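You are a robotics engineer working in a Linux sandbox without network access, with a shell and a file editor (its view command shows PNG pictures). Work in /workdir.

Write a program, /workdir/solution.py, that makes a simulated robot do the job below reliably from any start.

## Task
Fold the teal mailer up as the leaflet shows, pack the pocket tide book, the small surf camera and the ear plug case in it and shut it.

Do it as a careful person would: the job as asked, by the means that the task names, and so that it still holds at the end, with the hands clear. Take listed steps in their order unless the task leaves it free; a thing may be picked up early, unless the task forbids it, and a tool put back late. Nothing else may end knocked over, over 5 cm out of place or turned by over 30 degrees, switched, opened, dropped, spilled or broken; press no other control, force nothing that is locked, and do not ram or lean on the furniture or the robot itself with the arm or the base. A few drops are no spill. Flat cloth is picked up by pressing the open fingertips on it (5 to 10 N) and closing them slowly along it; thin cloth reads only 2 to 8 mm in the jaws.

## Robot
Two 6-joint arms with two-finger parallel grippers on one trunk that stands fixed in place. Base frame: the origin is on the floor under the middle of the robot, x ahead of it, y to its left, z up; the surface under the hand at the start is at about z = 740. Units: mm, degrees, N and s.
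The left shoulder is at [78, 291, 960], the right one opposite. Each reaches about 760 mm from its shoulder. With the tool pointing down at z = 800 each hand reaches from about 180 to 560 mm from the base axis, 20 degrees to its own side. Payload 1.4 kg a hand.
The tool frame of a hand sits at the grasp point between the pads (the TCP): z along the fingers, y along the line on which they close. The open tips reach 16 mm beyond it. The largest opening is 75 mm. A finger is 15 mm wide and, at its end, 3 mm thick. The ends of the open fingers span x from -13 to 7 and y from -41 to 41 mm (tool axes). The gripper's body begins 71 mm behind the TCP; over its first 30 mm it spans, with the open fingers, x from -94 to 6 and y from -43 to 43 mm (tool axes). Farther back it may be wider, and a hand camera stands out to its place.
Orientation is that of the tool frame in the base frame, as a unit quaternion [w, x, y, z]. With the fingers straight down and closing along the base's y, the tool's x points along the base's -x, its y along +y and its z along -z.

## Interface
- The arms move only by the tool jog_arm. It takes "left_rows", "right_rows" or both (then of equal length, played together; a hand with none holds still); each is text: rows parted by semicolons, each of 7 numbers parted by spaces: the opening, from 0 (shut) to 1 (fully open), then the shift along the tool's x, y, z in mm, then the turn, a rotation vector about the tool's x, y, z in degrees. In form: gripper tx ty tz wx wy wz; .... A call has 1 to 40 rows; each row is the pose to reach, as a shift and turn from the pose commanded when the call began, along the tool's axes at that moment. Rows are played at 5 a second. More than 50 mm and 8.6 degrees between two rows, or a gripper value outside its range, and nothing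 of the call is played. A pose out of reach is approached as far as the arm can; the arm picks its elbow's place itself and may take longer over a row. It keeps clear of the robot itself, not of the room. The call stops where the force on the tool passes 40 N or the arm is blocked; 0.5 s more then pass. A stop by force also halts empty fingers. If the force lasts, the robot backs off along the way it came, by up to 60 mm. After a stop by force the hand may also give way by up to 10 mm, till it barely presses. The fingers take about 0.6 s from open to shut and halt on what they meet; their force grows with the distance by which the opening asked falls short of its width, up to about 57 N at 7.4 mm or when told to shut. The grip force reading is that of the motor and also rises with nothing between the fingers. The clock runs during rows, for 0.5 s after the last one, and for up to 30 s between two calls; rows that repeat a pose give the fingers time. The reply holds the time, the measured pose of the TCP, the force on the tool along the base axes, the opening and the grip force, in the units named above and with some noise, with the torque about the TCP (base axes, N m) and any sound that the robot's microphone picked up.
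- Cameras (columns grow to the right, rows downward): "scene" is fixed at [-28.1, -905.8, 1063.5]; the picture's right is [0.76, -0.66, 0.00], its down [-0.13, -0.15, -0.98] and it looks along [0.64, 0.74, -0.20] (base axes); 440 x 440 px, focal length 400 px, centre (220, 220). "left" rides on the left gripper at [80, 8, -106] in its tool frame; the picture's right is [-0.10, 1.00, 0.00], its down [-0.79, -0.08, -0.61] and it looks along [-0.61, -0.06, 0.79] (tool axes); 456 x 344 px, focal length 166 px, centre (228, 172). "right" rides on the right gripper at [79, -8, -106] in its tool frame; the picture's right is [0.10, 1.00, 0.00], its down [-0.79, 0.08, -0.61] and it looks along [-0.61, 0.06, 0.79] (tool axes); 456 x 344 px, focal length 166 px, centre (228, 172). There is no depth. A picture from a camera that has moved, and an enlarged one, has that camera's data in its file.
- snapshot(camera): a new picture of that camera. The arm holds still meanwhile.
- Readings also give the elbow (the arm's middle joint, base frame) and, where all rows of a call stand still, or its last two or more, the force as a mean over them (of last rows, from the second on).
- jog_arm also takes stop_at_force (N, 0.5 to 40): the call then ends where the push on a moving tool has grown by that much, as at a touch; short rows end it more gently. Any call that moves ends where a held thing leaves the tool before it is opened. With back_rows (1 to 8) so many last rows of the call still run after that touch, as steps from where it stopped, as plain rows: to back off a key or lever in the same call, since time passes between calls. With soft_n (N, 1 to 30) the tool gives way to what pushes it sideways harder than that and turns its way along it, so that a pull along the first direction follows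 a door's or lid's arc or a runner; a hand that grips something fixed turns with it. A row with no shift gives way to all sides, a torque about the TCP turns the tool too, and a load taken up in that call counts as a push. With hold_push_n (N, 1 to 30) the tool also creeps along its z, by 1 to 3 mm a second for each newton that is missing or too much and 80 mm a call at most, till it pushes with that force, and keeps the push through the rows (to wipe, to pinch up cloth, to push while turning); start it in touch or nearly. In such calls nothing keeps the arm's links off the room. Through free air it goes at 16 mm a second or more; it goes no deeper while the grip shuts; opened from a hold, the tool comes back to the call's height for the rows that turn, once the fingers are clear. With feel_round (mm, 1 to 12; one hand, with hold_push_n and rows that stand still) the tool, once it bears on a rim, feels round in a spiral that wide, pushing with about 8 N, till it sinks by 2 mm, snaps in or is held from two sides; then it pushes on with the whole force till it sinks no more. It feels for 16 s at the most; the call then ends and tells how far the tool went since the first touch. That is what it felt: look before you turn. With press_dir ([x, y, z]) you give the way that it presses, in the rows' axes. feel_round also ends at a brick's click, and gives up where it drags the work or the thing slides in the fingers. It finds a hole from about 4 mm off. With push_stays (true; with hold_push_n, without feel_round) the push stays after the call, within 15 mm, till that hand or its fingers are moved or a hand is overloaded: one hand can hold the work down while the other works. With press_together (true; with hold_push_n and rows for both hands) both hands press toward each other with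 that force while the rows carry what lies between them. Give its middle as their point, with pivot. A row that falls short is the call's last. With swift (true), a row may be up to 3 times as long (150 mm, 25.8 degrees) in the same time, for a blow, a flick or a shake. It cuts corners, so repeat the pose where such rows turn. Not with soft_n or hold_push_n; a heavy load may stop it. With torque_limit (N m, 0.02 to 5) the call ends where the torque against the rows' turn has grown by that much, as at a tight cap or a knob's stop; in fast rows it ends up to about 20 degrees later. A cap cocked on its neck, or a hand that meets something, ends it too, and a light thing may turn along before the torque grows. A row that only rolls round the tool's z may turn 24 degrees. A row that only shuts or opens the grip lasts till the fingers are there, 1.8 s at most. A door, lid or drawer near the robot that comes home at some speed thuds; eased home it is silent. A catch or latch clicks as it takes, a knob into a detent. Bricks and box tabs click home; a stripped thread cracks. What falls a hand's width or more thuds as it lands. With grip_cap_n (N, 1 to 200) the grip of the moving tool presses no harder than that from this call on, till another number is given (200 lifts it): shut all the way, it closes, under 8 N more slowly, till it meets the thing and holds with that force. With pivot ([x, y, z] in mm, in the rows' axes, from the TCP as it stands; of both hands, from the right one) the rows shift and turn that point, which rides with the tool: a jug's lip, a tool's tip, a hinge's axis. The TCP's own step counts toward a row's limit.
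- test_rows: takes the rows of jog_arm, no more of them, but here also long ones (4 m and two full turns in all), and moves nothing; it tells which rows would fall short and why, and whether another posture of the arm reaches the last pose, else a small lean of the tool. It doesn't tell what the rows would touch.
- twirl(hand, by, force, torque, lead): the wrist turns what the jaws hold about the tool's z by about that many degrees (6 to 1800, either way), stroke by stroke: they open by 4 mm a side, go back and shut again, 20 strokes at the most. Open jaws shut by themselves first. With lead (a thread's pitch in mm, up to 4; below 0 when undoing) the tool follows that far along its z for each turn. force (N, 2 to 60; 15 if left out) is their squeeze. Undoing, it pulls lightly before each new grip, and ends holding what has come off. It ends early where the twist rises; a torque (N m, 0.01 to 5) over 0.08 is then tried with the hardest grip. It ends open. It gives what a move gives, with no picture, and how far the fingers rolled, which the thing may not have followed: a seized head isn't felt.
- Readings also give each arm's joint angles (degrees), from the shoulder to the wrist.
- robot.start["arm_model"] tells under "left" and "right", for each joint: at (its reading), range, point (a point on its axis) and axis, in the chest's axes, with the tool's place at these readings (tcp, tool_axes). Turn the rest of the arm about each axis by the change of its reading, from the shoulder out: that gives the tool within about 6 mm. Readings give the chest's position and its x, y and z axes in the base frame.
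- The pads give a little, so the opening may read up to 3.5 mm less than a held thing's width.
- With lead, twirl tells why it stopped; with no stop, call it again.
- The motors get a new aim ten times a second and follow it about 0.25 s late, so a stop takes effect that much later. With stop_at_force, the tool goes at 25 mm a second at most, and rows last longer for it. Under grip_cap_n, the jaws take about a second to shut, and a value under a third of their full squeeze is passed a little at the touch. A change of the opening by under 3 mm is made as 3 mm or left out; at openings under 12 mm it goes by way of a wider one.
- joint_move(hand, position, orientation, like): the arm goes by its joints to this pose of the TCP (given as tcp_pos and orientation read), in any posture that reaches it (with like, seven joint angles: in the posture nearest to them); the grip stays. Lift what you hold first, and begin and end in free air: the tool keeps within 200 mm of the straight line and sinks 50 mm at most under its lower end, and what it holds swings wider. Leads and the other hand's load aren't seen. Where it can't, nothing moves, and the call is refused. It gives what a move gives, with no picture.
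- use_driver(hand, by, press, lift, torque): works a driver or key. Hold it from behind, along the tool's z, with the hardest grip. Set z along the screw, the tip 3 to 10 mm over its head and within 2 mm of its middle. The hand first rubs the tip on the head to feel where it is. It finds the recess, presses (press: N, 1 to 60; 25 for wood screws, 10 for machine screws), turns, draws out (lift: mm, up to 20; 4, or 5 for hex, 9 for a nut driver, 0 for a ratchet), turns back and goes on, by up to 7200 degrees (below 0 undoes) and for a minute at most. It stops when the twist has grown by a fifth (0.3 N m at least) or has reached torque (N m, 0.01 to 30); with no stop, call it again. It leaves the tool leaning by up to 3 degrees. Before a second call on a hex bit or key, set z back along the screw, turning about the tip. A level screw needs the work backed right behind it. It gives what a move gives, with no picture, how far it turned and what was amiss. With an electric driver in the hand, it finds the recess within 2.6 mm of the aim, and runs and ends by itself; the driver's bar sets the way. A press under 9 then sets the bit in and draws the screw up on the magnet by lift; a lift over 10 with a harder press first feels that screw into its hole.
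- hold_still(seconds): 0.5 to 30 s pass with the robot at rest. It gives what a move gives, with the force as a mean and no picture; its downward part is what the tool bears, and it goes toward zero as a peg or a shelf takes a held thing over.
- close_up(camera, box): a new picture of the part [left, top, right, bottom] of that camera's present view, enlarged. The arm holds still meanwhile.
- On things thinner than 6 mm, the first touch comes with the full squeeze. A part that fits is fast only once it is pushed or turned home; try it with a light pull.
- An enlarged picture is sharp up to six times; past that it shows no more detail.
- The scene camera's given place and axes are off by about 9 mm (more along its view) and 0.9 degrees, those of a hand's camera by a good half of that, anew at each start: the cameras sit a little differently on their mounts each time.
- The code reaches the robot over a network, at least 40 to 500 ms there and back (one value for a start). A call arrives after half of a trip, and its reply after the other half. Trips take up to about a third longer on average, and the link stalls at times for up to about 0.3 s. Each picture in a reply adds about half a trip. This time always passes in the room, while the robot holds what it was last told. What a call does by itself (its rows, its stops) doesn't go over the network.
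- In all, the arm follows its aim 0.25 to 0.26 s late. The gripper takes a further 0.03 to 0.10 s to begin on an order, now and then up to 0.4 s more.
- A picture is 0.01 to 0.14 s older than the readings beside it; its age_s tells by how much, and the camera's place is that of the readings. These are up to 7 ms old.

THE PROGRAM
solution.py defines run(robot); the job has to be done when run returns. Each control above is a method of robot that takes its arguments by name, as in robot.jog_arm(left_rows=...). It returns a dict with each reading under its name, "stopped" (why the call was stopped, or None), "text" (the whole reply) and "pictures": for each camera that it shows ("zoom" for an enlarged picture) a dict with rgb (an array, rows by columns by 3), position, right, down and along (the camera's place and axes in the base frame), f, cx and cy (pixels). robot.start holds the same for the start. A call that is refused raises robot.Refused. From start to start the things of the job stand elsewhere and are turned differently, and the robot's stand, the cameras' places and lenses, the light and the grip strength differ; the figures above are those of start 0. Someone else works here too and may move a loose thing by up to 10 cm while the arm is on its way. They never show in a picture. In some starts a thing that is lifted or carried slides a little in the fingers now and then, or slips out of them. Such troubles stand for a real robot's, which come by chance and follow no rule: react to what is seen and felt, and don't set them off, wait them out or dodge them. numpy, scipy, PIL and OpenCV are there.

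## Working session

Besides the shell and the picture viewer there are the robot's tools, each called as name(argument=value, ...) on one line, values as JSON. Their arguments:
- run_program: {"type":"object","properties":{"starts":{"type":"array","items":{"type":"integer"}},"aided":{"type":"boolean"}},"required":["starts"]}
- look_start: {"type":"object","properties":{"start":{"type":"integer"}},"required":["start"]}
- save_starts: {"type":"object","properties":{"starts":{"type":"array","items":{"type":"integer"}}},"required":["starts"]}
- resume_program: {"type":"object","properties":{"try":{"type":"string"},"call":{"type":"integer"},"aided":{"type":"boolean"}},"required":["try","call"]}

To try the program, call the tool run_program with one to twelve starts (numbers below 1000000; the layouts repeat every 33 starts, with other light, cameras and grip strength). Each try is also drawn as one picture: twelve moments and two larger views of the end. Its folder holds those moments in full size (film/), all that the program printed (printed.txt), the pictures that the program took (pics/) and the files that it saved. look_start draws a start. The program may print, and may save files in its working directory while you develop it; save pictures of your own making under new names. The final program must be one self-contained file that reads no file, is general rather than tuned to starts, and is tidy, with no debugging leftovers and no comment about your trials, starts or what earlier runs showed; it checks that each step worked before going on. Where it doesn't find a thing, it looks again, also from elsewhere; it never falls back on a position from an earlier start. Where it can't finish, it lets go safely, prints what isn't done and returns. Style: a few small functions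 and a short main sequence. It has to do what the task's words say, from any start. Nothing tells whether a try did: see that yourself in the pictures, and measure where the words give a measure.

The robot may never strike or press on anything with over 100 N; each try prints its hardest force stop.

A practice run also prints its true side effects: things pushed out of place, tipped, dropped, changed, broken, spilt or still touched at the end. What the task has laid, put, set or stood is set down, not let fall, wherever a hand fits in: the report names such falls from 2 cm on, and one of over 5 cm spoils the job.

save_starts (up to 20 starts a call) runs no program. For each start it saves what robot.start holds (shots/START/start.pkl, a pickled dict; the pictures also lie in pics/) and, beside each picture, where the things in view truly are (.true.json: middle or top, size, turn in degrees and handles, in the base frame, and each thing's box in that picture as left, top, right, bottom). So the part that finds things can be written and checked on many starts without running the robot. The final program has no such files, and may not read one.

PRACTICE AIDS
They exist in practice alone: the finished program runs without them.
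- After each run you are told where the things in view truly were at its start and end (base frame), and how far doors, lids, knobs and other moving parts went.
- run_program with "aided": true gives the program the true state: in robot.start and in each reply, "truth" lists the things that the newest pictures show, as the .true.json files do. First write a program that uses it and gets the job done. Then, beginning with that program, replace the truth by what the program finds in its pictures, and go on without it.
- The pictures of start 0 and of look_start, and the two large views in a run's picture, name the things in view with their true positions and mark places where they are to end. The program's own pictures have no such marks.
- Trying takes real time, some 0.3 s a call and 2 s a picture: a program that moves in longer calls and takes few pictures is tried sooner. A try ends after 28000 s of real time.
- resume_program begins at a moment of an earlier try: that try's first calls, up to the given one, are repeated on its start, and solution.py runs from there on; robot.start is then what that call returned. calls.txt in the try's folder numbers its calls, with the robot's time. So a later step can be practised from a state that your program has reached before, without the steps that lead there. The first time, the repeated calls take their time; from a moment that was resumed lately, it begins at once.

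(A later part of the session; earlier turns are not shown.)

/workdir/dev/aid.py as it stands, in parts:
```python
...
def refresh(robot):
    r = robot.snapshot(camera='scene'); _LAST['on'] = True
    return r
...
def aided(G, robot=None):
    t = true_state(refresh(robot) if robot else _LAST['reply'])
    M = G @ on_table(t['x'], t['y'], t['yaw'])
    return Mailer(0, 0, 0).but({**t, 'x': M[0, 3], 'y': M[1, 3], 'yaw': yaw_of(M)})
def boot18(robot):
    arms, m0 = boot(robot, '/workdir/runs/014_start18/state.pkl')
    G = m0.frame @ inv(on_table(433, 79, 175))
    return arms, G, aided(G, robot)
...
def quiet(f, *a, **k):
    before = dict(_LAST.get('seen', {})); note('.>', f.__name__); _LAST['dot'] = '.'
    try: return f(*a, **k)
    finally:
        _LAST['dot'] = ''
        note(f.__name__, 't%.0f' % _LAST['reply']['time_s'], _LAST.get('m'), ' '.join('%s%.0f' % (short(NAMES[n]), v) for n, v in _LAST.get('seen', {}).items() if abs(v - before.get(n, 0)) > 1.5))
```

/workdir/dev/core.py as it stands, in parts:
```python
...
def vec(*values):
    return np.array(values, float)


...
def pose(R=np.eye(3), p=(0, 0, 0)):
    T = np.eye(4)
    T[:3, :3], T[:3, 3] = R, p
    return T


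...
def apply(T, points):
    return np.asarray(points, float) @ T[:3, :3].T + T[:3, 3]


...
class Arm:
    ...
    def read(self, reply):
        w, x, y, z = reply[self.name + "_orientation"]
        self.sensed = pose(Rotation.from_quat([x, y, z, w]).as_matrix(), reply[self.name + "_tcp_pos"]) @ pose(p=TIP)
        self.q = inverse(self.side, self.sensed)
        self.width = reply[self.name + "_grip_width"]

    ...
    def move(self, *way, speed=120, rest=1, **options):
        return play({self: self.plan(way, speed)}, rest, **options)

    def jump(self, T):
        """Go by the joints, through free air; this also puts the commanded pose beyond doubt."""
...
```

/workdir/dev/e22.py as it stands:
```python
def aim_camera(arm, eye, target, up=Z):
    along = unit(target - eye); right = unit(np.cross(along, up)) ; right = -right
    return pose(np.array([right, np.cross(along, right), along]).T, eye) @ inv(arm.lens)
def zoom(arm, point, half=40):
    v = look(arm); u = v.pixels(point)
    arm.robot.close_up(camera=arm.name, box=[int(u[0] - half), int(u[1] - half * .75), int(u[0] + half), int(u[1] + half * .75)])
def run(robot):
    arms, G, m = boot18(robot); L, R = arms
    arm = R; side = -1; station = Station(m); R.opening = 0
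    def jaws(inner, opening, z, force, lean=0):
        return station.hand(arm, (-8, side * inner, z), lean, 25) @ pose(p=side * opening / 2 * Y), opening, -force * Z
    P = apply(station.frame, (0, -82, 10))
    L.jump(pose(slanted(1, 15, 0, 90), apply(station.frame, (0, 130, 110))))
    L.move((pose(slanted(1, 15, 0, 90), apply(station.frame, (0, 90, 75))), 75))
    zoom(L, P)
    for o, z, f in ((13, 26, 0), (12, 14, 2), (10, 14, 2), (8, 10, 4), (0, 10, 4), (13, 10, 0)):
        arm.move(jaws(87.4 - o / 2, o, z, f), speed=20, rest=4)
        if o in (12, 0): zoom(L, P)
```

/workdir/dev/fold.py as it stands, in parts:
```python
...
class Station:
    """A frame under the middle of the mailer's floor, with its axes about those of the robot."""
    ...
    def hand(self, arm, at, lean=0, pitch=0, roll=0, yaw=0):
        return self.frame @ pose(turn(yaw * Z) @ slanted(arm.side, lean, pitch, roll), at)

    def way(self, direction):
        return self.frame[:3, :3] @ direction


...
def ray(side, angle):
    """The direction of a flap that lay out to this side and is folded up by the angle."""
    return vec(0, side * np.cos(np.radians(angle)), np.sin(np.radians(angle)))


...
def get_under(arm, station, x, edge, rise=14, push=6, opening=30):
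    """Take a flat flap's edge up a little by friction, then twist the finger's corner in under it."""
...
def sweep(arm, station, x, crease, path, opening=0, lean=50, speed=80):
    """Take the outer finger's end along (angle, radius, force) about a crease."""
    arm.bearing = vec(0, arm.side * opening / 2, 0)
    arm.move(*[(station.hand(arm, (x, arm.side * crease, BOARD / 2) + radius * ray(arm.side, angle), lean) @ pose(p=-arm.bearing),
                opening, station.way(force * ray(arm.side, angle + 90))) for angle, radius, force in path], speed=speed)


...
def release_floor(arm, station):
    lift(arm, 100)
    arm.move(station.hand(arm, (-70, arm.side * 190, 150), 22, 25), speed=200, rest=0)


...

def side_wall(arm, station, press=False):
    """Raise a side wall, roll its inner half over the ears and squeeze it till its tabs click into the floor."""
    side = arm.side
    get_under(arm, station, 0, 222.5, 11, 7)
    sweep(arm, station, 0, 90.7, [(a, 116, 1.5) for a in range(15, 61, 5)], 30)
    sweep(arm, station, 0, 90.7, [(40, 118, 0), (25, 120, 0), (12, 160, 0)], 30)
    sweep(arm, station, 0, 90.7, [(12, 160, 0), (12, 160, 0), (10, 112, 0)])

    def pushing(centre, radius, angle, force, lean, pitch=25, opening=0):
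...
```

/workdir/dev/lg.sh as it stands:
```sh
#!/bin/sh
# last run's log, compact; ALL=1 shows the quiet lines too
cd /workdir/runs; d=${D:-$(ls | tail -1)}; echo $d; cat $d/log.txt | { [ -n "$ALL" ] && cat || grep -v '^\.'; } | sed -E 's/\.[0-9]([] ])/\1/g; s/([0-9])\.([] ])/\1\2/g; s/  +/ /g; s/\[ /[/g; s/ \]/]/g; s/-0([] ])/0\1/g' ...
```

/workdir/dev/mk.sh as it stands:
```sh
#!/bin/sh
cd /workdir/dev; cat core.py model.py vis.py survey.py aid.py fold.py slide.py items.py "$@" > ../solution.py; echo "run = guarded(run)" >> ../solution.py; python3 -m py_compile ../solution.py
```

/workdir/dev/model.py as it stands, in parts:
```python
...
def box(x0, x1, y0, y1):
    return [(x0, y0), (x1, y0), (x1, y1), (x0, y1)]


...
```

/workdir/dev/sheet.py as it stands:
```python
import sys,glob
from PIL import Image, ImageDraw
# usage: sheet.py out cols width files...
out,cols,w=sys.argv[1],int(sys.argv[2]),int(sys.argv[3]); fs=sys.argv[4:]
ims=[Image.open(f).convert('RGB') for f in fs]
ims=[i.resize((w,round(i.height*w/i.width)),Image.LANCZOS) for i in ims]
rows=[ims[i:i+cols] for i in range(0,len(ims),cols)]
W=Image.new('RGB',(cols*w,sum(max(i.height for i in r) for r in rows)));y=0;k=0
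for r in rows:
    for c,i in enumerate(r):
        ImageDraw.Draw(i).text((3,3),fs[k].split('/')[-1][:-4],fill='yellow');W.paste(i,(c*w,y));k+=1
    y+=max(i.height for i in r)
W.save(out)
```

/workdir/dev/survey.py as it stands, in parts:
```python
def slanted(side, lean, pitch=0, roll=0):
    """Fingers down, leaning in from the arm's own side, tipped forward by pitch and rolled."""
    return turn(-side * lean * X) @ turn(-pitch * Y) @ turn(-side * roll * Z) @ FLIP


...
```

View /workdir/v/a.png

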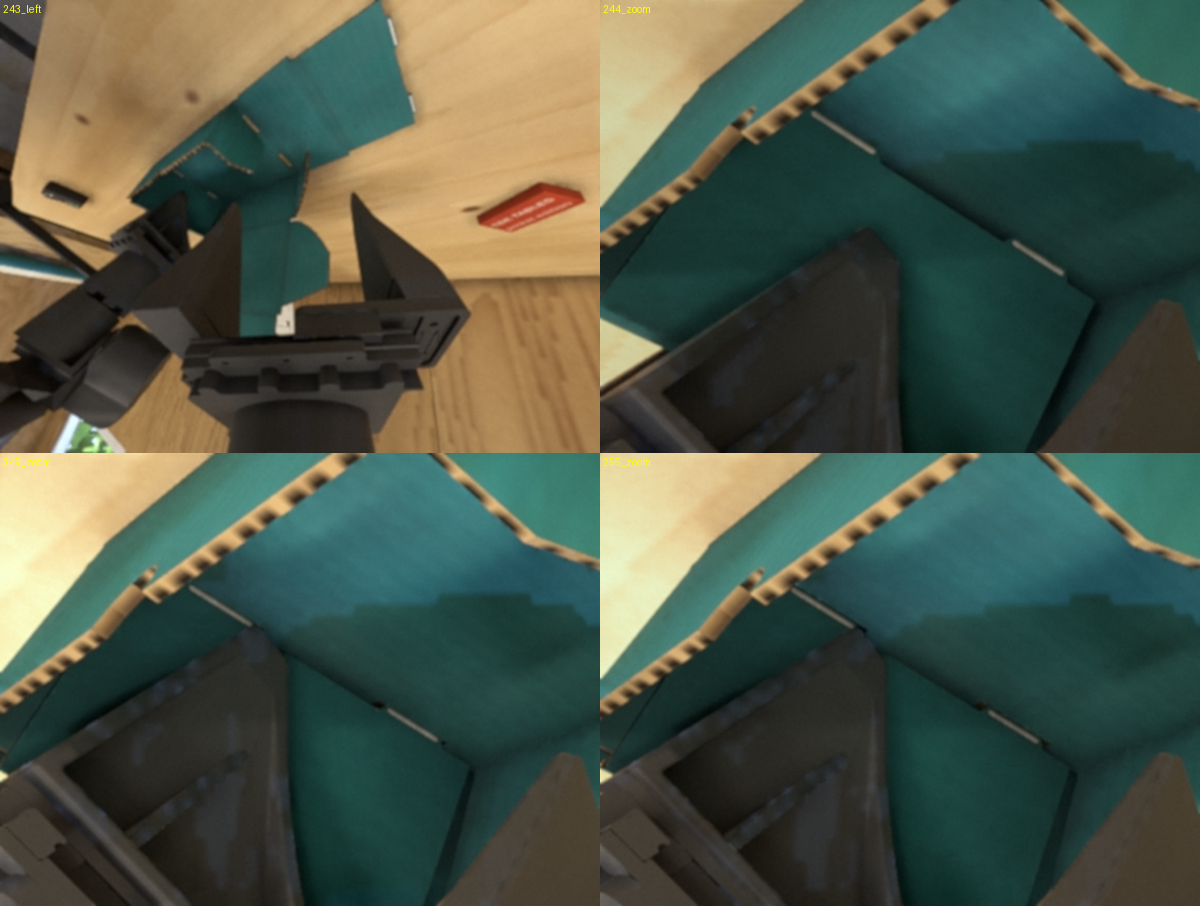

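```bash
cd /workdir/dev
cat > e23.py <<'E'
def run(robot):
    arms, G, m = boot18(robot); L, R = arms
    arm = R; side = -1; station = Station(m); R.opening = 0
    def jaws(x, opening, z, force, pitch):
        return station.hand(arm, (x, side * 87.4, z), 0, pitch), opening, -force * Z
    P = apply(station.frame, (0, -82, 35))
    L.jump(pose(slanted(1, 15, 0, 90), apply(station.frame, (0, 150, 110))))
    arm.move(jaws(-8, 13, 26, 0, 25), speed=20, rest=2)
    arm.move(jaws(25, 13, 26, 0, 45), speed=40, rest=2)
    zoom(L, P, 60)
    for z, f in ((20, 0), (15, 0), (10, 0), (8, 5), (8, 12), (8, 19), (8, 25)):
        arm.move(jaws(25, 13, z, f, 45), speed=18, rest=3)
    zoom(L, P, 60)
    arm.move(jaws(25, 0, 8, 25, 45), speed=18, rest=5)
    arm.move(jaws(25, 13, 8, 25, 45), speed=18, rest=5)
    arm.move(jaws(25, 13, 26, 0, 45), speed=40, rest=3)
    arm.move(jaws(25, 40, 26, 0, 45), speed=40, rest=5)
    zoom(L, P, 60)
E
./mk.sh e23.py
```

```text
(no output)
```

resume_program(try="046_start18", call=196, aided=true)

```text
start 18: the program ran to its end; ended at 426 s after 5 calls; force stops 0; side effects: lost mailer right side is still touched; lost mailer right inner is still touched; picture: runs/048_start18/film.png
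truly, at the start (base frame, mm): teal mailer middle [433.0, 79.0, 741.0], turned 175.0 degrees; pocket tide book middle [633.0, 312.0, 748.0], turned 135.0 degrees; teal mailer inside top [432.0, 75.0, 743.0], turned 175.0 degrees; small surf camera middle [420.0, -291.0, 752.0], turned 172.0 degrees; ear plug case middle [297.0, 305.0, 749.0], turned -176.0 degrees; teal mailer right back ear middle [315.0, 4.0, 741.0], turned to 0.0 degrees (shut 90.0, open 0.0); teal mailer right lid wing middle [316.0, -82.0, 741.0], turned to 0.0 degrees (shut 90.0, open 0.0); teal mailer right wall top middle [276.0, 92.0, 741.0], turned to -0.0 degrees (shut 90.0, open 0.0); teal mailer right inner wall middle [242.0, 95.0, 741.0], turned to -0.0 degrees (shut 90.0, open 0.0); teal mailer right outer wall middle [311.0, 89.0, 741.0], turned to -0.0 degrees (shut 90.0, open 0.0); teal mailer right front ear middle [329.0, 172.0, 741.0], turned to -0.0 degrees (shut 90.0, open 0.0); teal mailer back wall middle [426.0, -7.0, 741.0], turned to -0.0 degrees (shut 90.0, open 0.0); teal mailer lid middle [418.0, -90.0, 741.0], turned to -0.0 degrees (shut 90.0, open 0.0); teal mailer front wall middle [440.0, 164.0, 741.0], turned to 0.0 degrees (shut 90.0, open 0.0); teal mailer tuck flap middle [412.0, -170.0, 741.0], turned to -0.0 degrees (shut 90.0, open 0.0); teal mailer left lid wing middle [521.0, -99.0, 741.0], turned to 0.0 degrees (shut 90.0, open 0.0)
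truly, at the end (base frame, mm): teal mailer middle [438.0, 6.0, 741.0], turned -90.0 degrees; pocket tide book middle [633.0, 312.0, 748.0], turned 135.0 degrees; teal mailer inside top [442.0, 6.0, 743.0], turned -90.0 degrees; teal mailer right front ear middle [405.0, -82.0, 774.0], turned to 89.5 degrees (shut 90.0, open 0.0); teal mailer right inner wall middle [438.0, -77.0, 776.0], turned to 107.3 degrees (shut 90.0, open 0.0); teal mailer right outer wall middle [438.0, -85.0, 773.0], turned to 89.7 degrees (shut 90.0, open 0.0); teal mailer right wall top middle [438.0, -82.0, 806.0], turned to 69.6 degrees (shut 90.0, open 0.0); teal mailer right back ear middle [472.0, -82.0, 774.0], turned to 89.5 degrees (shut 90.0, open 0.0); teal mailer front wall middle [381.0, 6.0, 773.0], turned to 84.2 degrees (shut 90.0, open 0.0); teal mailer back wall middle [495.0, 6.0, 773.0], turned to 83.9 degrees (shut 90.0, open 0.0); teal mailer right lid wing middle [504.0, -97.0, 857.0], turned to 1.3 degrees (shut 90.0, open 0.0); teal mailer lid middle [504.0, 6.0, 856.0], turned to -0.0 degrees (shut 90.0, open 0.0); teal mailer left front ear middle [404.0, 92.0, 774.0], turned to 93.8 degrees (shut 90.0, open 0.0); teal mailer left lid wing middle [504.0, 109.0, 856.0], turned to 0.1 degrees (shut 90.0, open 0.0); teal mailer left inner wall middle [437.0, 197.0, 742.0], turned to -0.1 degrees (shut 90.0, open 0.0); teal mailer left wall top middle [438.0, 163.0, 742.0], turned to 0.1 degrees (shut 90.0, open 0.0)
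truly, parts that move: teal mailer right back ear turns from 90 (shut) to 0 (open) degrees: 0 at the start, 0 to 89.5 on the way, 89.5 at the end; teal mailer right lid wing turns from 90 (shut) to 0 (open) degrees: 0 at the start, 0 to 1.3 on the way, 1.3 at the end; teal mailer right wall top turns from 90 (shut) to 0 (open) degrees: -0 at the start, -0 to 87 on the way, 69.6 at the end; teal mailer right inner wall turns from 90 (shut) to 0 (open) degrees: -0 at the start, -0 to 107.3 on the way, 107.3 at the end; teal mailer right outer wall turns from 90 (shut) to 0 (open) degrees: -0 at the start, -0 to 89.7 on the way, 89.7 at the end; teal mailer right front ear turns from 90 (shut) to 0 (open) degrees: -0 at the start, -0 to 91 on the way, 89.5 at the end; teal mailer back wall turns from 90 (shut) to 0 (open) degrees: -0 at the start, -0 to 84 on the way, 83.9 at the end; teal mailer lid turns from 90 (shut) to 0 (open) degrees: -0 at the start, -0 to -0 on the way, -0 at the end
ERR NameError("name 'zoom' is not defined")
```

```bash
cd /workdir/dev; W=230 ./lg.sh 30; cd ../runs/$(ls ../runs | tail -1)/pics; python3 ../../../dev/sheet.py /workdir/v/a.png 3 450 *zoom.png
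```

```text
048_start18
t421 l[371 189 878] e[-45 30 28] F[0 0 0] w0 M(403 4 -90 t0) fr84 ba84 Rfe89 Rbe89 Ro89 Rt87 Ri79 Lfe94 |stopped (right hand): the held thing left the tool; the commanded pose is now the measured one
t422 r[413 -75 766] e[1 3 0] F[2 1 -1] w12 M(406 8 -90 t1) Rt70 Ri106 |stopped in row 2 (right hand): the held thing left the tool; the commanded pose is now the measured one
t424 r[413 -75 766] e[1 2 0] F[1 2 -2] w12
t426 r[445 -76 766] e[0 1 0] F[0 -1 3] w11 M(438 6 -90 t0)
Traceback (most recent call last):
 File "solution.py", line 606, in run
 try: f(robot)
 ~^^^^^^^
 File "solution.py", line 883, in run
 zoom(L, P, 60)
 ^^^^
NameError: name 'zoom' is not defined. Did you mean: 'room'?
Traceback (most recent call last):
  File "/workdir/runs/048_start18/pics/../../../dev/sheet.py", line 5, in <module>
    ims=[Image.open(f).convert('RGB') for f in fs]
         ~~~~~~~~~~^^^
FileNotFoundError: [Errno 2] No such file or directory: '*zoom.png'
```

```bash
cd /workdir/dev; sed -n '/^def aim_camera/,/^def run/p' e22.py | head -n -1 >> aid.py
cat > e23.py <<'E'
def run(robot):
    arms, G, m = boot18(robot); L, R = arms
    arm = R; side = -1; station = Station(m); R.opening = 0
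    def jaws(x, opening, z, force, pitch):
        return station.hand(arm, (x, side * 87.4, z), 0, pitch), opening, -force * Z
    P = apply(station.frame, (0, -82, 35))
    L.jump(pose(slanted(1, 15, 0, 90), apply(station.frame, (0, 150, 110))))
    L.jump(pose(slanted(1, 15, 0, 90), apply(station.frame, (0, 150, 110))))
    arm.move(jaws(-8, 26, 26, 0, 25), speed=20, rest=2)
    arm.move(jaws(30, 26, 26, 0, 45), speed=60, rest=2)
    station = Station(aided(G, robot))
    arm.move(jaws(28, 13, 26, 0, 45), speed=40, rest=2)
    zoom(L, P, 60)
    for z, f in ((20, 0), (15, 0), (10, 0), (8, 5), (8, 12), (8, 19), (8, 25)):
        arm.move(jaws(28, 13, z, f, 45), speed=18, rest=3)
    zoom(L, P, 60)
    arm.move(jaws(28, 0, 8, 25, 45), speed=18, rest=5)
    arm.move(jaws(28, 13, 8, 25, 45), speed=18, rest=5)
    arm.move(jaws(28, 13, 26, 0, 45), speed=40, rest=3)
    arm.move(jaws(28, 40, 26, 0, 45), speed=40, rest=5)
    zoom(L, P, 60)
E
./mk.sh e23.py
```

```text
(no output)
```

resume_program(try="046_start18", call=196, aided=true)

```text
start 18: the program ran to its end; ended at 443 s after 20 calls; force stops 1, the hardest at 40 N; side effects: lost mailer right side is still touched; lost mailer right inner is still touched; lost mailer right roll is still touched; picture: runs/049_start18/film.png
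truly, at the start (base frame, mm): teal mailer middle [433.0, 79.0, 741.0], turned 175.0 degrees; pocket tide book middle [633.0, 312.0, 748.0], turned 135.0 degrees; teal mailer inside top [432.0, 75.0, 743.0], turned 175.0 degrees; small surf camera middle [420.0, -291.0, 752.0], turned 172.0 degrees; ear plug case middle [297.0, 305.0, 749.0], turned -176.0 degrees; teal mailer right back ear middle [315.0, 4.0, 741.0], turned to 0.0 degrees (shut 90.0, open 0.0); teal mailer right lid wing middle [316.0, -82.0, 741.0], turned to 0.0 degrees (shut 90.0, open 0.0); teal mailer right wall top middle [276.0, 92.0, 741.0], turned to -0.0 degrees (shut 90.0, open 0.0); teal mailer right inner wall middle [242.0, 95.0, 741.0], turned to -0.0 degrees (shut 90.0, open 0.0); teal mailer right outer wall middle [311.0, 89.0, 741.0], turned to -0.0 degrees (shut 90.0, open 0.0); teal mailer right front ear middle [329.0, 172.0, 741.0], turned to -0.0 degrees (shut 90.0, open 0.0); teal mailer back wall middle [426.0, -7.0, 741.0], turned to -0.0 degrees (shut 90.0, open 0.0); teal mailer lid middle [418.0, -90.0, 741.0], turned to -0.0 degrees (shut 90.0, open 0.0); teal mailer front wall middle [440.0, 164.0, 741.0], turned to 0.0 degrees (shut 90.0, open 0.0); teal mailer tuck flap middle [412.0, -170.0, 741.0], turned to -0.0 degrees (shut 90.0, open 0.0); teal mailer left lid wing middle [521.0, -99.0, 741.0], turned to 0.0 degrees (shut 90.0, open 0.0)
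truly, at the end (base frame, mm): teal mailer middle [454.0, 7.0, 742.0], turned -87.0 degrees; pocket tide book middle [633.0, 312.0, 748.0], turned 135.0 degrees; teal mailer inside top [458.0, 7.0, 744.0], turned -87.0 degrees; small surf camera middle [299.0, -339.0, 752.0], turned 179.0 degrees; teal mailer right outer wall middle [458.0, -84.0, 774.0], turned to 90.1 degrees (shut 90.0, open 0.0); teal mailer right inner wall middle [458.0, -78.0, 777.0], turned to 113.9 degrees (shut 90.0, open 0.0); teal mailer right back ear middle [492.0, -79.0, 776.0], turned to 89.6 degrees (shut 90.0, open 0.0); teal mailer right front ear middle [424.0, -83.0, 774.0], turned to 89.6 degrees (shut 90.0, open 0.0); teal mailer right wall top middle [457.0, -81.0, 807.0], turned to 66.0 degrees (shut 90.0, open 0.0); teal mailer back wall middle [511.0, 10.0, 775.0], turned to 83.2 degrees (shut 90.0, open 0.0); teal mailer front wall middle [396.0, 4.0, 773.0], turned to 83.7 degrees (shut 90.0, open 0.0); teal mailer right lid wing middle [524.0, -93.0, 858.0], turned to 1.3 degrees (shut 90.0, open 0.0); teal mailer left front ear middle [415.0, 91.0, 775.0], turned to 93.6 degrees (shut 90.0, open 0.0); teal mailer left lid wing middle [514.0, 113.0, 858.0], turned to 0.1 degrees (shut 90.0, open 0.0); teal mailer left back ear middle [489.0, 114.0, 775.0], turned to 41.8 degrees (shut 90.0, open 0.0); teal mailer left wall top middle [445.0, 164.0, 743.0], turned to 0.1 degrees (shut 90.0, open 0.0)
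truly, parts that move: teal mailer right back ear turns from 90 (shut) to 0 (open) degrees: 0 at the start, 0 to 89.6 on the way, 89.6 at the end; teal mailer right lid wing turns from 90 (shut) to 0 (open) degrees: 0 at the start, 0 to 1.3 on the way, 1.3 at the end; teal mailer right wall top turns from 90 (shut) to 0 (open) degrees: -0 at the start, -0 to 88.9 on the way, 66 at the end; teal mailer right inner wall turns from 90 (shut) to 0 (open) degrees: -0 at the start, -0 to 113.9 on the way, 113.9 at the end; teal mailer right outer wall turns from 90 (shut) to 0 (open) degrees: -0 at the start, -0 to 90.1 on the way, 90.1 at the end; teal mailer right front ear turns from 90 (shut) to 0 (open) degrees: -0 at the start, -0 to 91 on the way, 89.6 at the end; teal mailer back wall turns from 90 (shut) to 0 (open) degrees: -0 at the start, -0 to 84 on the way, 83.2 at the end; teal mailer lid turns from 90 (shut) to 0 (open) degrees: -0 at the start, -0 to -0 on the way, -0 at the end
ERR Trouble('a move was stopped: stopped in row 1 (right hand): the force on the tool passed its limit at 40 N (the readings are from after the stop); the commanded pose is now the measured one')
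```

```bash
cd /workdir/dev; W=230 ./lg.sh 30; cd ../runs/$(ls ../runs | tail -1)/pics; python3 ../../../dev/sheet.py /workdir/v/a.png 3 450 *zoom.png
```

```text
049_start18
t421 l[371 189 878] e[-45 30 28] F[0 0 0] w0 M(403 4 -90 t0) fr84 ba84 Rfe89 Rbe89 Ro89 Rt87 Ri79 Lfe94 |stopped (right hand): the held thing left the tool; the commanded pose is now the measured one
t422 l[417 159 852] e[0 0 2] F[-5 2 0] w0 Lbe42
t424 r[412 -77 766] e[0 1 0] F[2 2 -2] w26 M(403 1 -89 t0) Ri74
t426 r[449 -76 765] e[0 1 0] F[0 0 2] w26 M(431 -1 -86 t0) Rt89 Ri72
t428 r[470 -76 766] e[-11 2 0] F[1 1 -1] w13 M(448 8 -88 t0) Rt70 Ri109 |stopped in row 4 (right hand): the held thing left the tool; the commanded pose is now the measured one
t429 r[482 -78 763] e[0 0 -2] F[-3 1 2] w13 M(449 6 -87 t0)
t431 r[482 -78 758] e[0 0 -2] F[-2 0 2] w13
t433 r[483 -77 755] e[0 1 0] F[-2 -2 3] w13
t435 r[485 -76 756] e[3 3 6] F[-4 -2 6] w13 M(451 6 -87 t0)
t437 r[485 -76 755] e[2 2 7] F[-4 -1 13] w13
t438 r[484 -76 753] e[1 2 5] F[-5 -3 20] w13
t440 r[477 -80 746] e[-4 -1 -1] F[-2 -2 26] w13
t442 r[476 -80 745] e[-6 -1 -2] F[-1 -2 32] w13
t443 r[487 -76 755] e[0 0 0] F[-1 -1 3] w9 M(454 7 -87 t1) Rt66 Ri114 |stopped in row 1 (right hand): the force on the tool passed its limit at 40 N (the readings are from after the stop); the commanded pose is now the measured on
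aceback (most recent call last):
 File "solution.py", line 606, in run
 try: f(robot)
 ~^^^^^^^
 File "solution.py", line 896, in run
 arm.move(jaws(28, 0, 8, 25, 45), speed=18, rest=5)
 ~~~~~~~~^^^^^^^^^^^^^^^^^^^^^^^^^^^^^^^^^^^^^^^^^^
 File "solution.py", line 193, in move
 return play({self: self.plan(way, speed)}, rest, **options)
 File "solution.py", line 227, in play
 raise Trouble(f"a move was stopped: {stop or 'out of reach'}") from watch(reply, list(plans))
<run_path>.Trouble: a move was stopped: stopped in row 1 (right hand): the force on the tool passed its limit at 40 N (the readings are from after the stop); the commanded pose is now the measured one
```

```bash
cd /workdir/runs/049_start18; ls pics film; python3 ../../dev/sheet.py /workdir/v/a.png 2 600 pics/*left.png pics/*zoom.png
```

```text
film:
00_418s.png
01_418s.png
02_420s.png
03_420s.png
04_420s.png
05_420s.png
06_426s.png
07_426s.png
08_426s.png
09_426s.png
10_443s.png
11_443s.png

pics:
241_scene.json
241_scene.png
246_scene.json
246_scene.png
249_left.json
249_left.png
250_zoom.json
250_zoom.png
258_left.json
258_left.png
259_zoom.json
259_zoom.png
```

View /workdir/v/a.png

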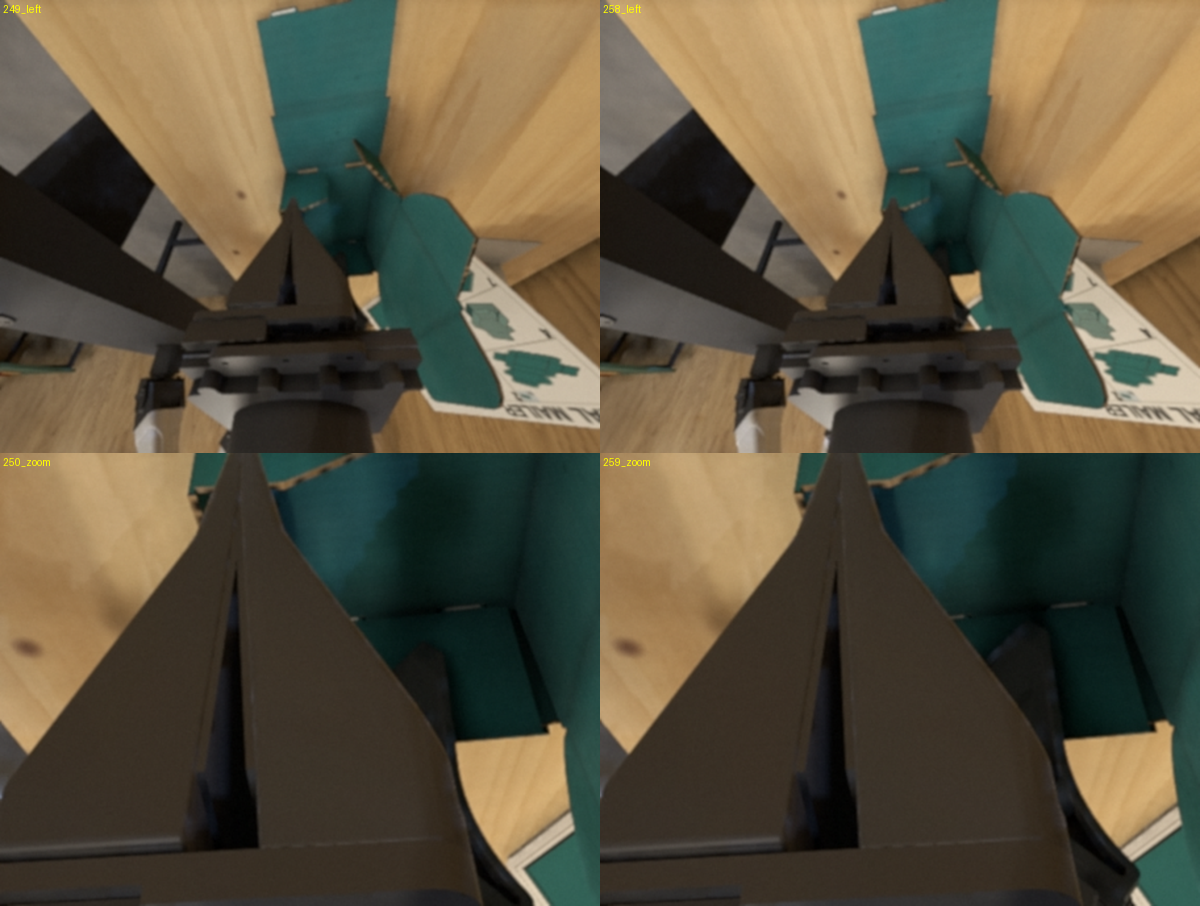

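```bash
cd /workdir/runs/046_start18; sed -n '176,200p' calls.txt | cut -c1-110; cd ../../dev; D=046_start18 W=200 ./lg.sh 60 | sed -n '8,40p'; cat off.py
```

```text
176 374.3 s snapshot
177 375.5 s joint_move
178 378.2 s jog_arm
179 381.1 s jog_arm
180 382.4 s joint_move
181 383.5 s jog_arm
182 385.4 s jog_arm
183 387.0 s jog_arm
184 391.3 s jog_arm
185 393.8 s jog_arm
186 397.2 s jog_arm
187 400.0 s jog_arm
188 402.1 s jog_arm
189 406.3 s jog_arm
190 408.4 s jog_arm
191 410.0 s jog_arm
192 412.9 s jog_arm
193 414.5 s jog_arm
194 416.8 s jog_arm
195 418.4 s jog_arm
196 419.9 s jog_arm
197 421.8 s jog_arm
198 421.9 s snapshot
199 423.6 s jog_arm
200 425.2 s jog_arm
park t354 [407 -4 -90 0] 
release_floor t358 [407 -4 -90 0] 
set_mailer t373 [403 -3 -90 0] fr84 ba84
park t374 [403 -3 -90 0] 
side -1
hold_floor t381 [403 -3 -90 0] 
t382 r[416 -217 787] e[-5 -3 2] F[-4 0 0] w0
t384 r[418 -215 753] e[-2 -1 -1] F[0 -1 1] w30
t385 r[420 -216 745] e[-1 -1 0] F[0 0 8] w30
t387 r[419 -205 746] e[-1 0 1] F[-2 -8 6] w31
t391 r[424 -192 772] e[0 16 10] F[2 -2 1] w30 Ro8 Ri8
under -17.251397429751393 20.78157218031818
t394 r[421 -193 762] e[-1 1 0] F[-3 1 0] w30 Ri5
t397 r[420 -132 855] e[-1 3 2] F[3 -1 -1] w30 Ro57 Ri7
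t400 r[423 -235 784] e[0 0 -1] F[0 1 1] w30 Ro25 Ri1
t402 r[420 -197 760] e[-2 0 0] F[2 -2 -2] w0
t406 r[412 -84 856] e[0 3 4] F[-1 -2 -1] w0 Rbe90 Ro90 Ri5
t408 r[412 -69 813] e[0 6 2] F[-1 -2 2] w66 Rbe93 Ri13
t410 r[409 -72 788] e[-3 0 -5] F[1 -1 2] w66 Rbe89 Ro88
t413 l[409 13 844] e[0 -1 0] F[0 0 -2] w0
t414 l[348 192 891] e[2 1 1] F[4 -1 0] w0
t417 r[410 -67 788] e[-1 1 -3] F[-2 -2 3] w54 M(404 -7 -90 t0) Rfe99 Rbe92 Ro90 Ri27
t418 r[411 -72 768] e[-1 0 -3] F[0 0 2] w42 M(404 -4 -90 t0) Rfe94 Ri50
t420 r[410 -76 763] e[-1 2 -2] F[-1 1 5] w21 M(403 3 -90 t0) Rfe91 Rbe89 Ri77
t422 r[412 -82 764] e[0 2 -1] F[2 2 -1] w9 Ri113
t424 r[412 -82 764] e[0 2 -1] F[1 1 0] w40 M(404 -3 -89 t0) Rfe89 Ro88 Rt67 Ri88
t425 r[412 -82 847] e[0 1 1] F[-2 -1 -2] w40 M(403 10 -90 t0) Rbe86 Ro51 Rt52 Ri61
t427 r[273 -382 928] e[3 -2 -1] F[2 0 -1] w40
side 1
hold_floor t434 [403 10 -90 0] Ri63 Rt54
t435 l[414 233 787] e[0 0 2] F[-6 -1 0] w0
t436 l[410 234 753] e[-3 0 -1] F[1 0 1] w30
t438 l[411 234 746] e[-2 1 0] F[-1 0 9] w30
"""offline helpers: fake arms, clearance of hand vs mailer, drawing"""
import sys
src=''.join(open('/workdir/dev/'+f).read() for f in ('core.py','model.py','vis.py','survey.py','fold.py','slide.py','items.py'))
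exec(src)
np.set_printoptions(precision=1, suppress=True, linewidth=200)
def note(*a): pass
def watch(*a): pass
class FakeRobot:
    start={s+k:v for s,y in (('left',150),('right',-150)) for k,v in (('_orientation',[0,0,1,0]),('_tcp_pos',[300,y,950]),('_grip_width',75))}
def fake(): return both_arms(FakeRobot())
def hand_parts(opening):
    parts=[]
    prof=[(0,-5,2.5),(30,-32,8),(45,-46,14),(60,-68,20),(78,-92,26)]
    for s in (1,-1):
        for (z0,x0,t0),(z1,x1,t1) in zip(prof,prof[1:]):
            parts.append(np.array([(x,s*(opening/2+y),-z) for z,xx,t in ((z0,x0,t0),(z1,x1,t1)) for x in (4.5,xx) for y in (0,min(t,max(43-opening/2,5+t/3)))]))
    parts.append(np.array([(x,y,-z) for z in (80,190) for x in (4,-96) for y in (-43,43)],float))
    parts.append(np.array([(x,y,-z) for z in (105,150) for x in (4,100) for y in (-25,25)],float))
    return parts
def cloud(opening):
    out=[];lab=[]
    for i,p in enumerate(hand_parts(opening)):
        n=9 if i<8 else 15
        g=np.linspace(0,1,n); a,b,c=[v.ravel()[:,None] for v in np.meshgrid(g,g,g,indexing='ij')]
        keep=((a%1==0)|(b%1==0)|(c%1==0)).ravel()
        P=p.reshape(2,2,2,3); q=0
        for u in (0,1):
            for v in (0,1):
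                for w in (0,1): q=q+P[u,v,w]*(a if u else 1-a)*(b if v else 1-b)*(c if w else 1-c)
        out.append(q[keep])
    return np.concatenate(out)
def dist_poly(P,shape):
    s=shape[:,:2]; e=np.roll(s,-1,0)-s; d=P[:,None,:2]-s
    cr=e[:,0]*d[...,1]-e[:,1]*d[...,0]; ins=np.all(cr>=0,1)|np.all(cr<=0,1)
    t=np.clip((d*e).sum(-1)/(e*e).sum(-1),0,1); dd=np.linalg.norm(d-t[...,None]*e,axis=-1).min(1)
    return np.hypot(np.where(ins,0,dd),P[:,2]-1.4)-1.4
def sname(n): return n[:2] if isinstance(n,str) else ('R' if n[1]>0 else 'L')+''.join(w[0] for w in n[0].split())
def clear(T,opening,m,lim=12,skip=8):
    C=cloud(opening); C=C[C[:,2]<-skip]; P=apply(T,C); out=[]
    for name,A in m.poses().items():
        d=dist_poly(apply(inv(A),P),PANELS[name][3]); i=d.argmin()
        if d[i]<lim: out.append('%s%.0f@%.0f'%(sname(name),d[i],-C[i,2]))
    z=P[:,2].min()-TABLE
    if z<lim: out.append('table%.0f'%z)
    return ' '.join(out)
def draw(path,scenes,scale=0.9):
    rows=[]
    for m,hands in scenes:
        c=m.frame[:3,3]+(0,0,80); ims=[]
        for ax in (np.array([[0,-1,0],[-1,0,0]]),np.array([[0,-1,0],[0,0,-1]]),np.array([[1,0,0],[0,0,-1]])):
            im=np.full((400,500,3),255,np.uint8); f=lambda p:np.round(((p-c)@ax.T)*scale+(250,230 if ax[1,2] else 200)).astype(np.int32)
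            for s in m.shapes().values(): cv2.polylines(im,[f(s)],True,(140,140,0),1,cv2.LINE_AA)
            for T,o in hands:
                for p in hand_parts(o): cv2.polylines(im,[cv2.convexHull(f(apply(T,p)))],True,(0,0,200),1,cv2.LINE_AA)
            ims.append(im)
        rows.append(np.hstack(ims))
    cv2.imwrite(path,np.vstack(rows))
class Dry:
    """records way points instead of moving"""
    def __init__(self): self.start=FakeRobot.start; self.log=[]
    def hold_still(self,**k): return {}
def dry():
    rob=Dry(); arms=both_arms(rob)
    def plan(self,way,speed):
        for p in way:
            T,o,f=(tuple(p)+(None,None))[:3] if isinstance(p,tuple) else (p,None,None)
            self.opening=self.opening if o is None else o; T=self.within(T); self.aim=T; self.q=self.joints(T); rob.log.append((self,T,self.opening))
        return []
    Arm.plan=plan; Arm.jump=lambda self,T: plan(self,[T],0)
    globals()['play']=lambda *a,**k: {}; globals()['look']=lambda *a: None
    return rob,arms
def report(rob,m,skip=(),lim=8):
    for arm,T,o in rob.log:
        c=' '.join(w for w in clear(T,o,m,lim).split() if not any(w.startswith(k) and not w[len(k)].isalpha() for k in skip))
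        if c or not arm.reaches(T): print(arm.name[0],(T[:3,3]-m.frame[:3,3]).round(),o,c,'' if arm.reaches(T) else 'UNREACH')
    rob.log.clear()
```

```bash
cd /workdir/dev; cat > e23.py <<'E'
def run(robot):
    arms, G, m = boot18(robot); L, R = arms
    arm = R; side = -1; station = Station(m); R.opening = 66; L.opening = 0
    def jaws(inner, opening, z, force, lean=0, x=28, pitch=45):
        return station.hand(arm, (x, side * inner, z), lean, pitch) @ pose(p=side * opening / 2 * Y), opening, -force * Z
    P = apply(station.frame, (0, -82, 35))
    L.aim = station.hand(L, (-10, 12, 4), 16, 25); L.force = -18 * Z; L.sent = L.sensed
    R.bearing = vec(0, -15, 0)
    arm.move(jaws(44, 66, 66, 3, 22), speed=40)
    release_floor(L, station)
    L.jump(pose(slanted(1, 10, 0, 70), apply(station.frame, (20, 150, 130)))); L.move((L.aim, 75))
    arm.move(jaws(44, 62, 60, 3, 10), jaws(45, 54, 52, 3), speed=40)
    arm.move(jaws(47, 50, 40, 3), jaws(54, 42, 32, 3), speed=30)
    arm.move(jaws(63, 32, 28, 2), jaws(72, 21, 26, 1), speed=20)
    zoom(L, P, 60); refresh(robot)
    arm.move(jaws(81, 13, 26, 0), speed=20, rest=3)
    for z, f in ((18, 0), (14, 3), (14, 8), (14, 13), (14, 18), (14, 23)):
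        arm.move(jaws(81, 13, z, f), speed=18, rest=3)
    zoom(L, P, 60)
    arm.move(jaws(81, 13, 26, 0), speed=40, rest=3)
    arm.move(jaws(67, 40, 26, 0), speed=40, rest=5)
    zoom(L, P, 60)
E
./mk.sh e23.py
```

```text
(no output)
```

resume_program(try="046_start18", call=191, aided=true)

```text
start 18: the program ran to its end; ended at 413 s after 3 calls; force stops 0; side effects: lost mailer is still touched; lost mailer right inner is still touched; picture: runs/050_start18/film.png
truly, at the start (base frame, mm): teal mailer middle [433.0, 79.0, 741.0], turned 175.0 degrees; pocket tide book middle [633.0, 312.0, 748.0], turned 135.0 degrees; teal mailer inside top [432.0, 75.0, 743.0], turned 175.0 degrees; small surf camera middle [420.0, -291.0, 752.0], turned 172.0 degrees; ear plug case middle [297.0, 305.0, 749.0], turned -176.0 degrees; teal mailer right back ear middle [315.0, 4.0, 741.0], turned to 0.0 degrees (shut 90.0, open 0.0); teal mailer right lid wing middle [316.0, -82.0, 741.0], turned to 0.0 degrees (shut 90.0, open 0.0); teal mailer right wall top middle [276.0, 92.0, 741.0], turned to -0.0 degrees (shut 90.0, open 0.0); teal mailer right inner wall middle [242.0, 95.0, 741.0], turned to -0.0 degrees (shut 90.0, open 0.0); teal mailer right outer wall middle [311.0, 89.0, 741.0], turned to -0.0 degrees (shut 90.0, open 0.0); teal mailer right front ear middle [329.0, 172.0, 741.0], turned to -0.0 degrees (shut 90.0, open 0.0); teal mailer back wall middle [426.0, -7.0, 741.0], turned to -0.0 degrees (shut 90.0, open 0.0); teal mailer lid middle [418.0, -90.0, 741.0], turned to -0.0 degrees (shut 90.0, open 0.0); teal mailer front wall middle [440.0, 164.0, 741.0], turned to 0.0 degrees (shut 90.0, open 0.0); teal mailer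 tuck flap middle [412.0, -170.0, 741.0], turned to -0.0 degrees (shut 90.0, open 0.0); teal mailer left lid wing middle [521.0, -99.0, 741.0], turned to 0.0 degrees (shut 90.0, open 0.0)
truly, at the end (base frame, mm): teal mailer middle [404.0, -3.0, 741.0], turned -90.0 degrees; pocket tide book middle [633.0, 312.0, 748.0], turned 135.0 degrees; teal mailer inside top [408.0, -3.0, 743.0], turned -90.0 degrees; small surf camera middle [299.0, -339.0, 752.0], turned 179.0 degrees; teal mailer right outer wall middle [403.0, -95.0, 773.0], turned to 88.1 degrees (shut 90.0, open 0.0); teal mailer right inner wall middle [403.0, -66.0, 784.0], turned to 43.2 degrees (shut 90.0, open 0.0); teal mailer right front ear middle [370.0, -91.0, 774.0], turned to 89.4 degrees (shut 90.0, open 0.0); teal mailer right wall top middle [403.0, -92.0, 805.0], turned to 90.4 degrees (shut 90.0, open 0.0); teal mailer front wall middle [347.0, -3.0, 773.0], turned to 84.4 degrees (shut 90.0, open 0.0); teal mailer left front ear middle [371.0, 83.0, 774.0], turned to 94.2 degrees (shut 90.0, open 0.0); teal mailer back wall middle [461.0, -3.0, 773.0], turned to 83.5 degrees (shut 90.0, open 0.0); teal mailer left back ear middle [445.0, 102.0, 773.0], turned to 42.1 degrees (shut 90.0, open 0.0); teal mailer left outer wall middle [404.0, 119.0, 742.0], turned to 0.1 degrees (shut 90.0, open 0.0); teal mailer right lid wing middle [470.0, -106.0, 856.0], turned to 1.3 degrees (shut 90.0, open 0.0); teal mailer lid middle [471.0, -3.0, 856.0], turned to 0.0 degrees (shut 90.0, open 0.0); teal mailer left wall top middle [404.0, 154.0, 742.0], turned to 0.1 degrees (shut 90.0, open 0.0)
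truly, parts that move: teal mailer right back ear turns from 90 (shut) to 0 (open) degrees: 0 at the start, -15 to 145.5 on the way, 89.1 at the end; teal mailer right lid wing turns from 90 (shut) to 0 (open) degrees: 0 at the start, -0.3 to 1.4 on the way, 1.3 at the end; teal mailer right wall top turns from 90 (shut) to 0 (open) degrees: -0 at the start, -0.1 to 90.4 on the way, 90.4 at the end; teal mailer right inner wall turns from 90 (shut) to 0 (open) degrees: -0 at the start, -0.1 to 43.2 on the way, 43.2 at the end; teal mailer right outer wall turns from 90 (shut) to 0 (open) degrees: -0 at the start, -0 to 90.6 on the way, 88.1 at the end; teal mailer right front ear turns from 90 (shut) to 0 (open) degrees: -0 at the start, -1.9 to 159.1 on the way, 89.4 at the end; teal mailer back wall turns from 90 (shut) to 0 (open) degrees: -0 at the start, -0 to 93.9 on the way, 83.5 at the end; teal mailer lid turns from 90 (shut) to 0 (open) degrees: -0 at the start, -0.2 to 0.1 on the way, 0 at the end
ERR Refused('row 1 steps farther than a row can; nothing moved')
```

```bash
cd /workdir/dev; W=200 ./lg.sh 30; cd ../runs/$(ls ../runs | tail -1)/pics; python3 ../../../dev/sheet.py /workdir/v/a.png 3 450 *zoom.png *left.png
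```

```text
050_start18
t412 r[421 -80 763] e[-27 -9 -29] F[0 0 2] w66 M(404 -3 -90 t0) fr84 ba84 Rfe89 Rbe89 Ro88 Ri43 Lfe94 Lbe42
ution.py", line 657, in lift
 arm.move(raised(arm.aim, 10), raised(arm.aim, height), speed=100, rest=0)
 ~~~~~~~~^^^^^^^^^^^^^^^^^^^^^^^^^^^^^^^^^^^^^^^^^^^^^^^^^^^^^^^^^^^^^^^^^
 File "solution.py", line 193, in move
 return play({self: self.plan(way, speed)}, rest, **options)
 File "solution.py", line 215, in play
 reply = first.robot.jog_arm(**{arm.name + "_rows": arm.text(rows[:40]) for arm, rows in plans.items()}, **options)
 ~~~~~~~~~~~~^^
Refused: row 1 steps farther than a row can; nothing moved
Traceback (most recent call last):
  File "/workdir/runs/050_start18/pics/../../../dev/sheet.py", line 5, in <module>
    ims=[Image.open(f).convert('RGB') for f in fs]
         ~~~~~~~~~~^^^
FileNotFoundError: [Errno 2] No such file or directory: '*zoom.png'
```

```bash
cd /workdir/dev; python3 - <<'E'
s=open('fold.py').read()
i=s.index('def side_wall')
s=s[:i]+'''def roll_wall(arm, station):
    """Raise a side wall and fold its inner half over till it points into the box."""
    side = arm.side
    get_under(arm, station, 0, 222.5, 11, 7)
    sweep(arm, station, 0, 90.7, [(a, 116, 1.5) for a in range(15, 61, 5)], 30)
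    sweep(arm, station, 0, 90.7, [(40, 118, 0), (25, 120, 0), (12, 160, 0)], 30)
    sweep(arm, station, 0, 90.7, [(12, 160, 0), (12, 160, 0), (10, 112, 0)])

    def pushing(centre, radius, angle, force, lean, pitch=25, opening=0, x=-8):
        at = vec(x, side * centre[0], centre[1]) + radius * ray(side, angle)
        T = station.hand(arm, at, lean, pitch) @ pose(p=side * opening / 2 * Y)
        return T, opening, station.way(force * ray(side, angle + 90))

    arm.move(*[pushing((90.7, 1.4), 110, a, 1.5, 50, min(a / 2.5, 25)) for a in range(20, 91, 10)], speed=80)
    arm.move(*[pushing((90.7, 64.5), 46, a, 2.5, 50 - (a - 90) / 3, 25 + (a - 90) / 3, min(a - 80, 66), -8 + 0.6 * (a - 90))
               for a in range(100, 151, 10)], speed=60)
    arm.move(*[pushing((88, 66), 44, a, 3, 22, 45, 66, 28) for a in range(160, 181, 10)], speed=60)
'''
open('fold.py','w').write(s)
E
cat > e23.py <<'E'
def run(robot):
    arms, G, m = boot18(robot); L, R = arms
    arm = R; side = -1; station = Station(m); R.opening = 0; L.opening = 0
    def jaws(inner, opening, z, force, lean=0, x=28, pitch=45):
        return station.hand(arm, (x, side * inner, z), lean, pitch) @ pose(p=side * opening / 2 * Y), opening, -force * Z
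    P = apply(station.frame, (0, -82, 35))
    quiet(hold_floor, L, station)
    quiet(roll_wall, R, station); refresh(robot)
    quiet(release_floor, L, station)
    L.jump(pose(slanted(1, 10, 0, 70), apply(station.frame, (20, 150, 130)))); L.move((L.aim, 75))
    arm.move(jaws(44, 62, 60, 3, 10), jaws(45, 54, 52, 3), speed=40)
    arm.move(jaws(47, 50, 40, 3), jaws(54, 42, 32, 3), speed=30)
    arm.move(jaws(63, 32, 28, 2), jaws(72, 21, 26, 1), speed=20)
    zoom(L, P, 60); refresh(robot)
    arm.move(jaws(81, 13, 26, 0), speed=20, rest=3)
    for z, f in ((18, 0), (14, 3), (14, 8), (14, 13), (14, 18), (14, 23)):
        arm.move(jaws(81, 13, z, f), speed=18, rest=3)
    zoom(L, P, 60)
    arm.move(jaws(81, 13, 26, 0), speed=40, rest=3)
    arm.move(jaws(67, 40, 26, 0), speed=40, rest=5)
    zoom(L, P, 60)
E
./mk.sh e23.py
```

```text
(no output)
```

resume_program(try="046_start18", call=176, aided=true)

```text
start 18: the program ran to its end; ended at 445 s after 42 calls; force stops 0; side effects: none; picture: runs/051_start18/film.png
truly, at the start (base frame, mm): teal mailer middle [433.0, 79.0, 741.0], turned 175.0 degrees; pocket tide book middle [633.0, 312.0, 748.0], turned 135.0 degrees; teal mailer inside top [432.0, 75.0, 743.0], turned 175.0 degrees; small surf camera middle [420.0, -291.0, 752.0], turned 172.0 degrees; ear plug case middle [297.0, 305.0, 749.0], turned -176.0 degrees; teal mailer right back ear middle [315.0, 4.0, 741.0], turned to 0.0 degrees (shut 90.0, open 0.0); teal mailer right lid wing middle [316.0, -82.0, 741.0], turned to 0.0 degrees (shut 90.0, open 0.0); teal mailer right wall top middle [276.0, 92.0, 741.0], turned to -0.0 degrees (shut 90.0, open 0.0); teal mailer right inner wall middle [242.0, 95.0, 741.0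], turned to -0.0 degrees (shut 90.0, open 0.0); teal mailer right outer wall middle [311.0, 89.0, 741.0], turned to -0.0 degrees (shut 90.0, open 0.0); teal mailer right front ear middle [329.0, 172.0, 741.0], turned to -0.0 degrees (shut 90.0, open 0.0); teal mailer back wall middle [426.0, -7.0, 741.0], turned to -0.0 degrees (shut 90.0, open 0.0); teal mailer lid middle [418.0, -90.0, 741.0], turned to -0.0 degrees (shut 90.0, open 0.0); teal mailer front wall middle [440.0, 164.0, 741.0], turned to 0.0 degrees (shut 90.0, open 0.0); teal mailer tuck flap middle [412.0, -170.0, 741.0], turned to -0.0 degrees (shut 90.0, open 0.0); teal mailer left lid wing middle [521.0, -99.0, 741.0], turned to 0.0 degrees (shut 90.0, open 0.0)
truly, at the end (base frame, mm): teal mailer middle [402.0, -2.0, 741.0], turned -89.0 degrees; pocket tide book middle [633.0, 312.0, 748.0], turned 135.0 degrees; teal mailer inside top [406.0, -2.0, 743.0], turned -89.0 degrees; small surf camera middle [299.0, -339.0, 752.0], turned 179.0 degrees; teal mailer right inner wall middle [403.0, -86.0, 776.0], turned to 107.7 degrees (shut 90.0, open 0.0); teal mailer right outer wall middle [403.0, -93.0, 773.0], turned to 89.7 degrees (shut 90.0, open 0.0); teal mailer right back ear middle [436.0, -90.0, 774.0], turned to 89.5 degrees (shut 90.0, open 0.0); teal mailer right wall top middle [403.0, -90.0, 806.0], turned to 69.7 degrees (shut 90.0, open 0.0); teal mailer right front ear middle [370.0, -90.0, 774.0], turned to 89.5 degrees (shut 90.0, open 0.0); teal mailer left lid wing middle [465.0, 101.0, 857.0], turned to 0.1 degrees (shut 90.0, open 0.0); teal mailer back wall middle [459.0, -2.0, 773.0], turned to 84.8 degrees (shut 90.0, open 0.0); teal mailer right lid wing middle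 [467.0, -104.0, 857.0], turned to 1.3 degrees (shut 90.0, open 0.0); teal mailer front wall middle [345.0, -3.0, 773.0], turned to 84.6 degrees (shut 90.0, open 0.0); teal mailer left back ear middle [441.0, 103.0, 773.0], turned to 42.0 degrees (shut 90.0, open 0.0); teal mailer lid middle [466.0, -1.0, 857.0], turned to 0.1 degrees (shut 90.0, open 0.0); teal mailer left front ear middle [368.0, 83.0, 774.0], turned to 93.8 degrees (shut 90.0, open 0.0)
truly, parts that move: teal mailer right back ear turns from 90 (shut) to 0 (open) degrees: 0 at the start, -15 to 145.5 on the way, 89.5 at the end; teal mailer right lid wing turns from 90 (shut) to 0 (open) degrees: 0 at the start, -0.3 to 1.4 on the way, 1.3 at the end; teal mailer right wall top turns from 90 (shut) to 0 (open) degrees: -0 at the start, -0.1 to 83.7 on the way, 69.7 at the end; teal mailer right inner wall turns from 90 (shut) to 0 (open) degrees: -0 at the start, -0.1 to 107.8 on the way, 107.7 at the end; teal mailer right outer wall turns from 90 (shut) to 0 (open) degrees: -0 at the start, -0 to 90.4 on the way, 89.7 at the end; teal mailer right front ear turns from 90 (shut) to 0 (open) degrees: -0 at the start, -1.9 to 159.1 on the way, 89.5 at the end; teal mailer back wall turns from 90 (shut) to 0 (open) degrees: -0 at the start, -0 to 93.9 on the way, 84.8 at the end; teal mailer lid turns from 90 (shut) to 0 (open) degrees: -0 at the start, -0.2 to 0.1 on the way, 0.1 at the end
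```

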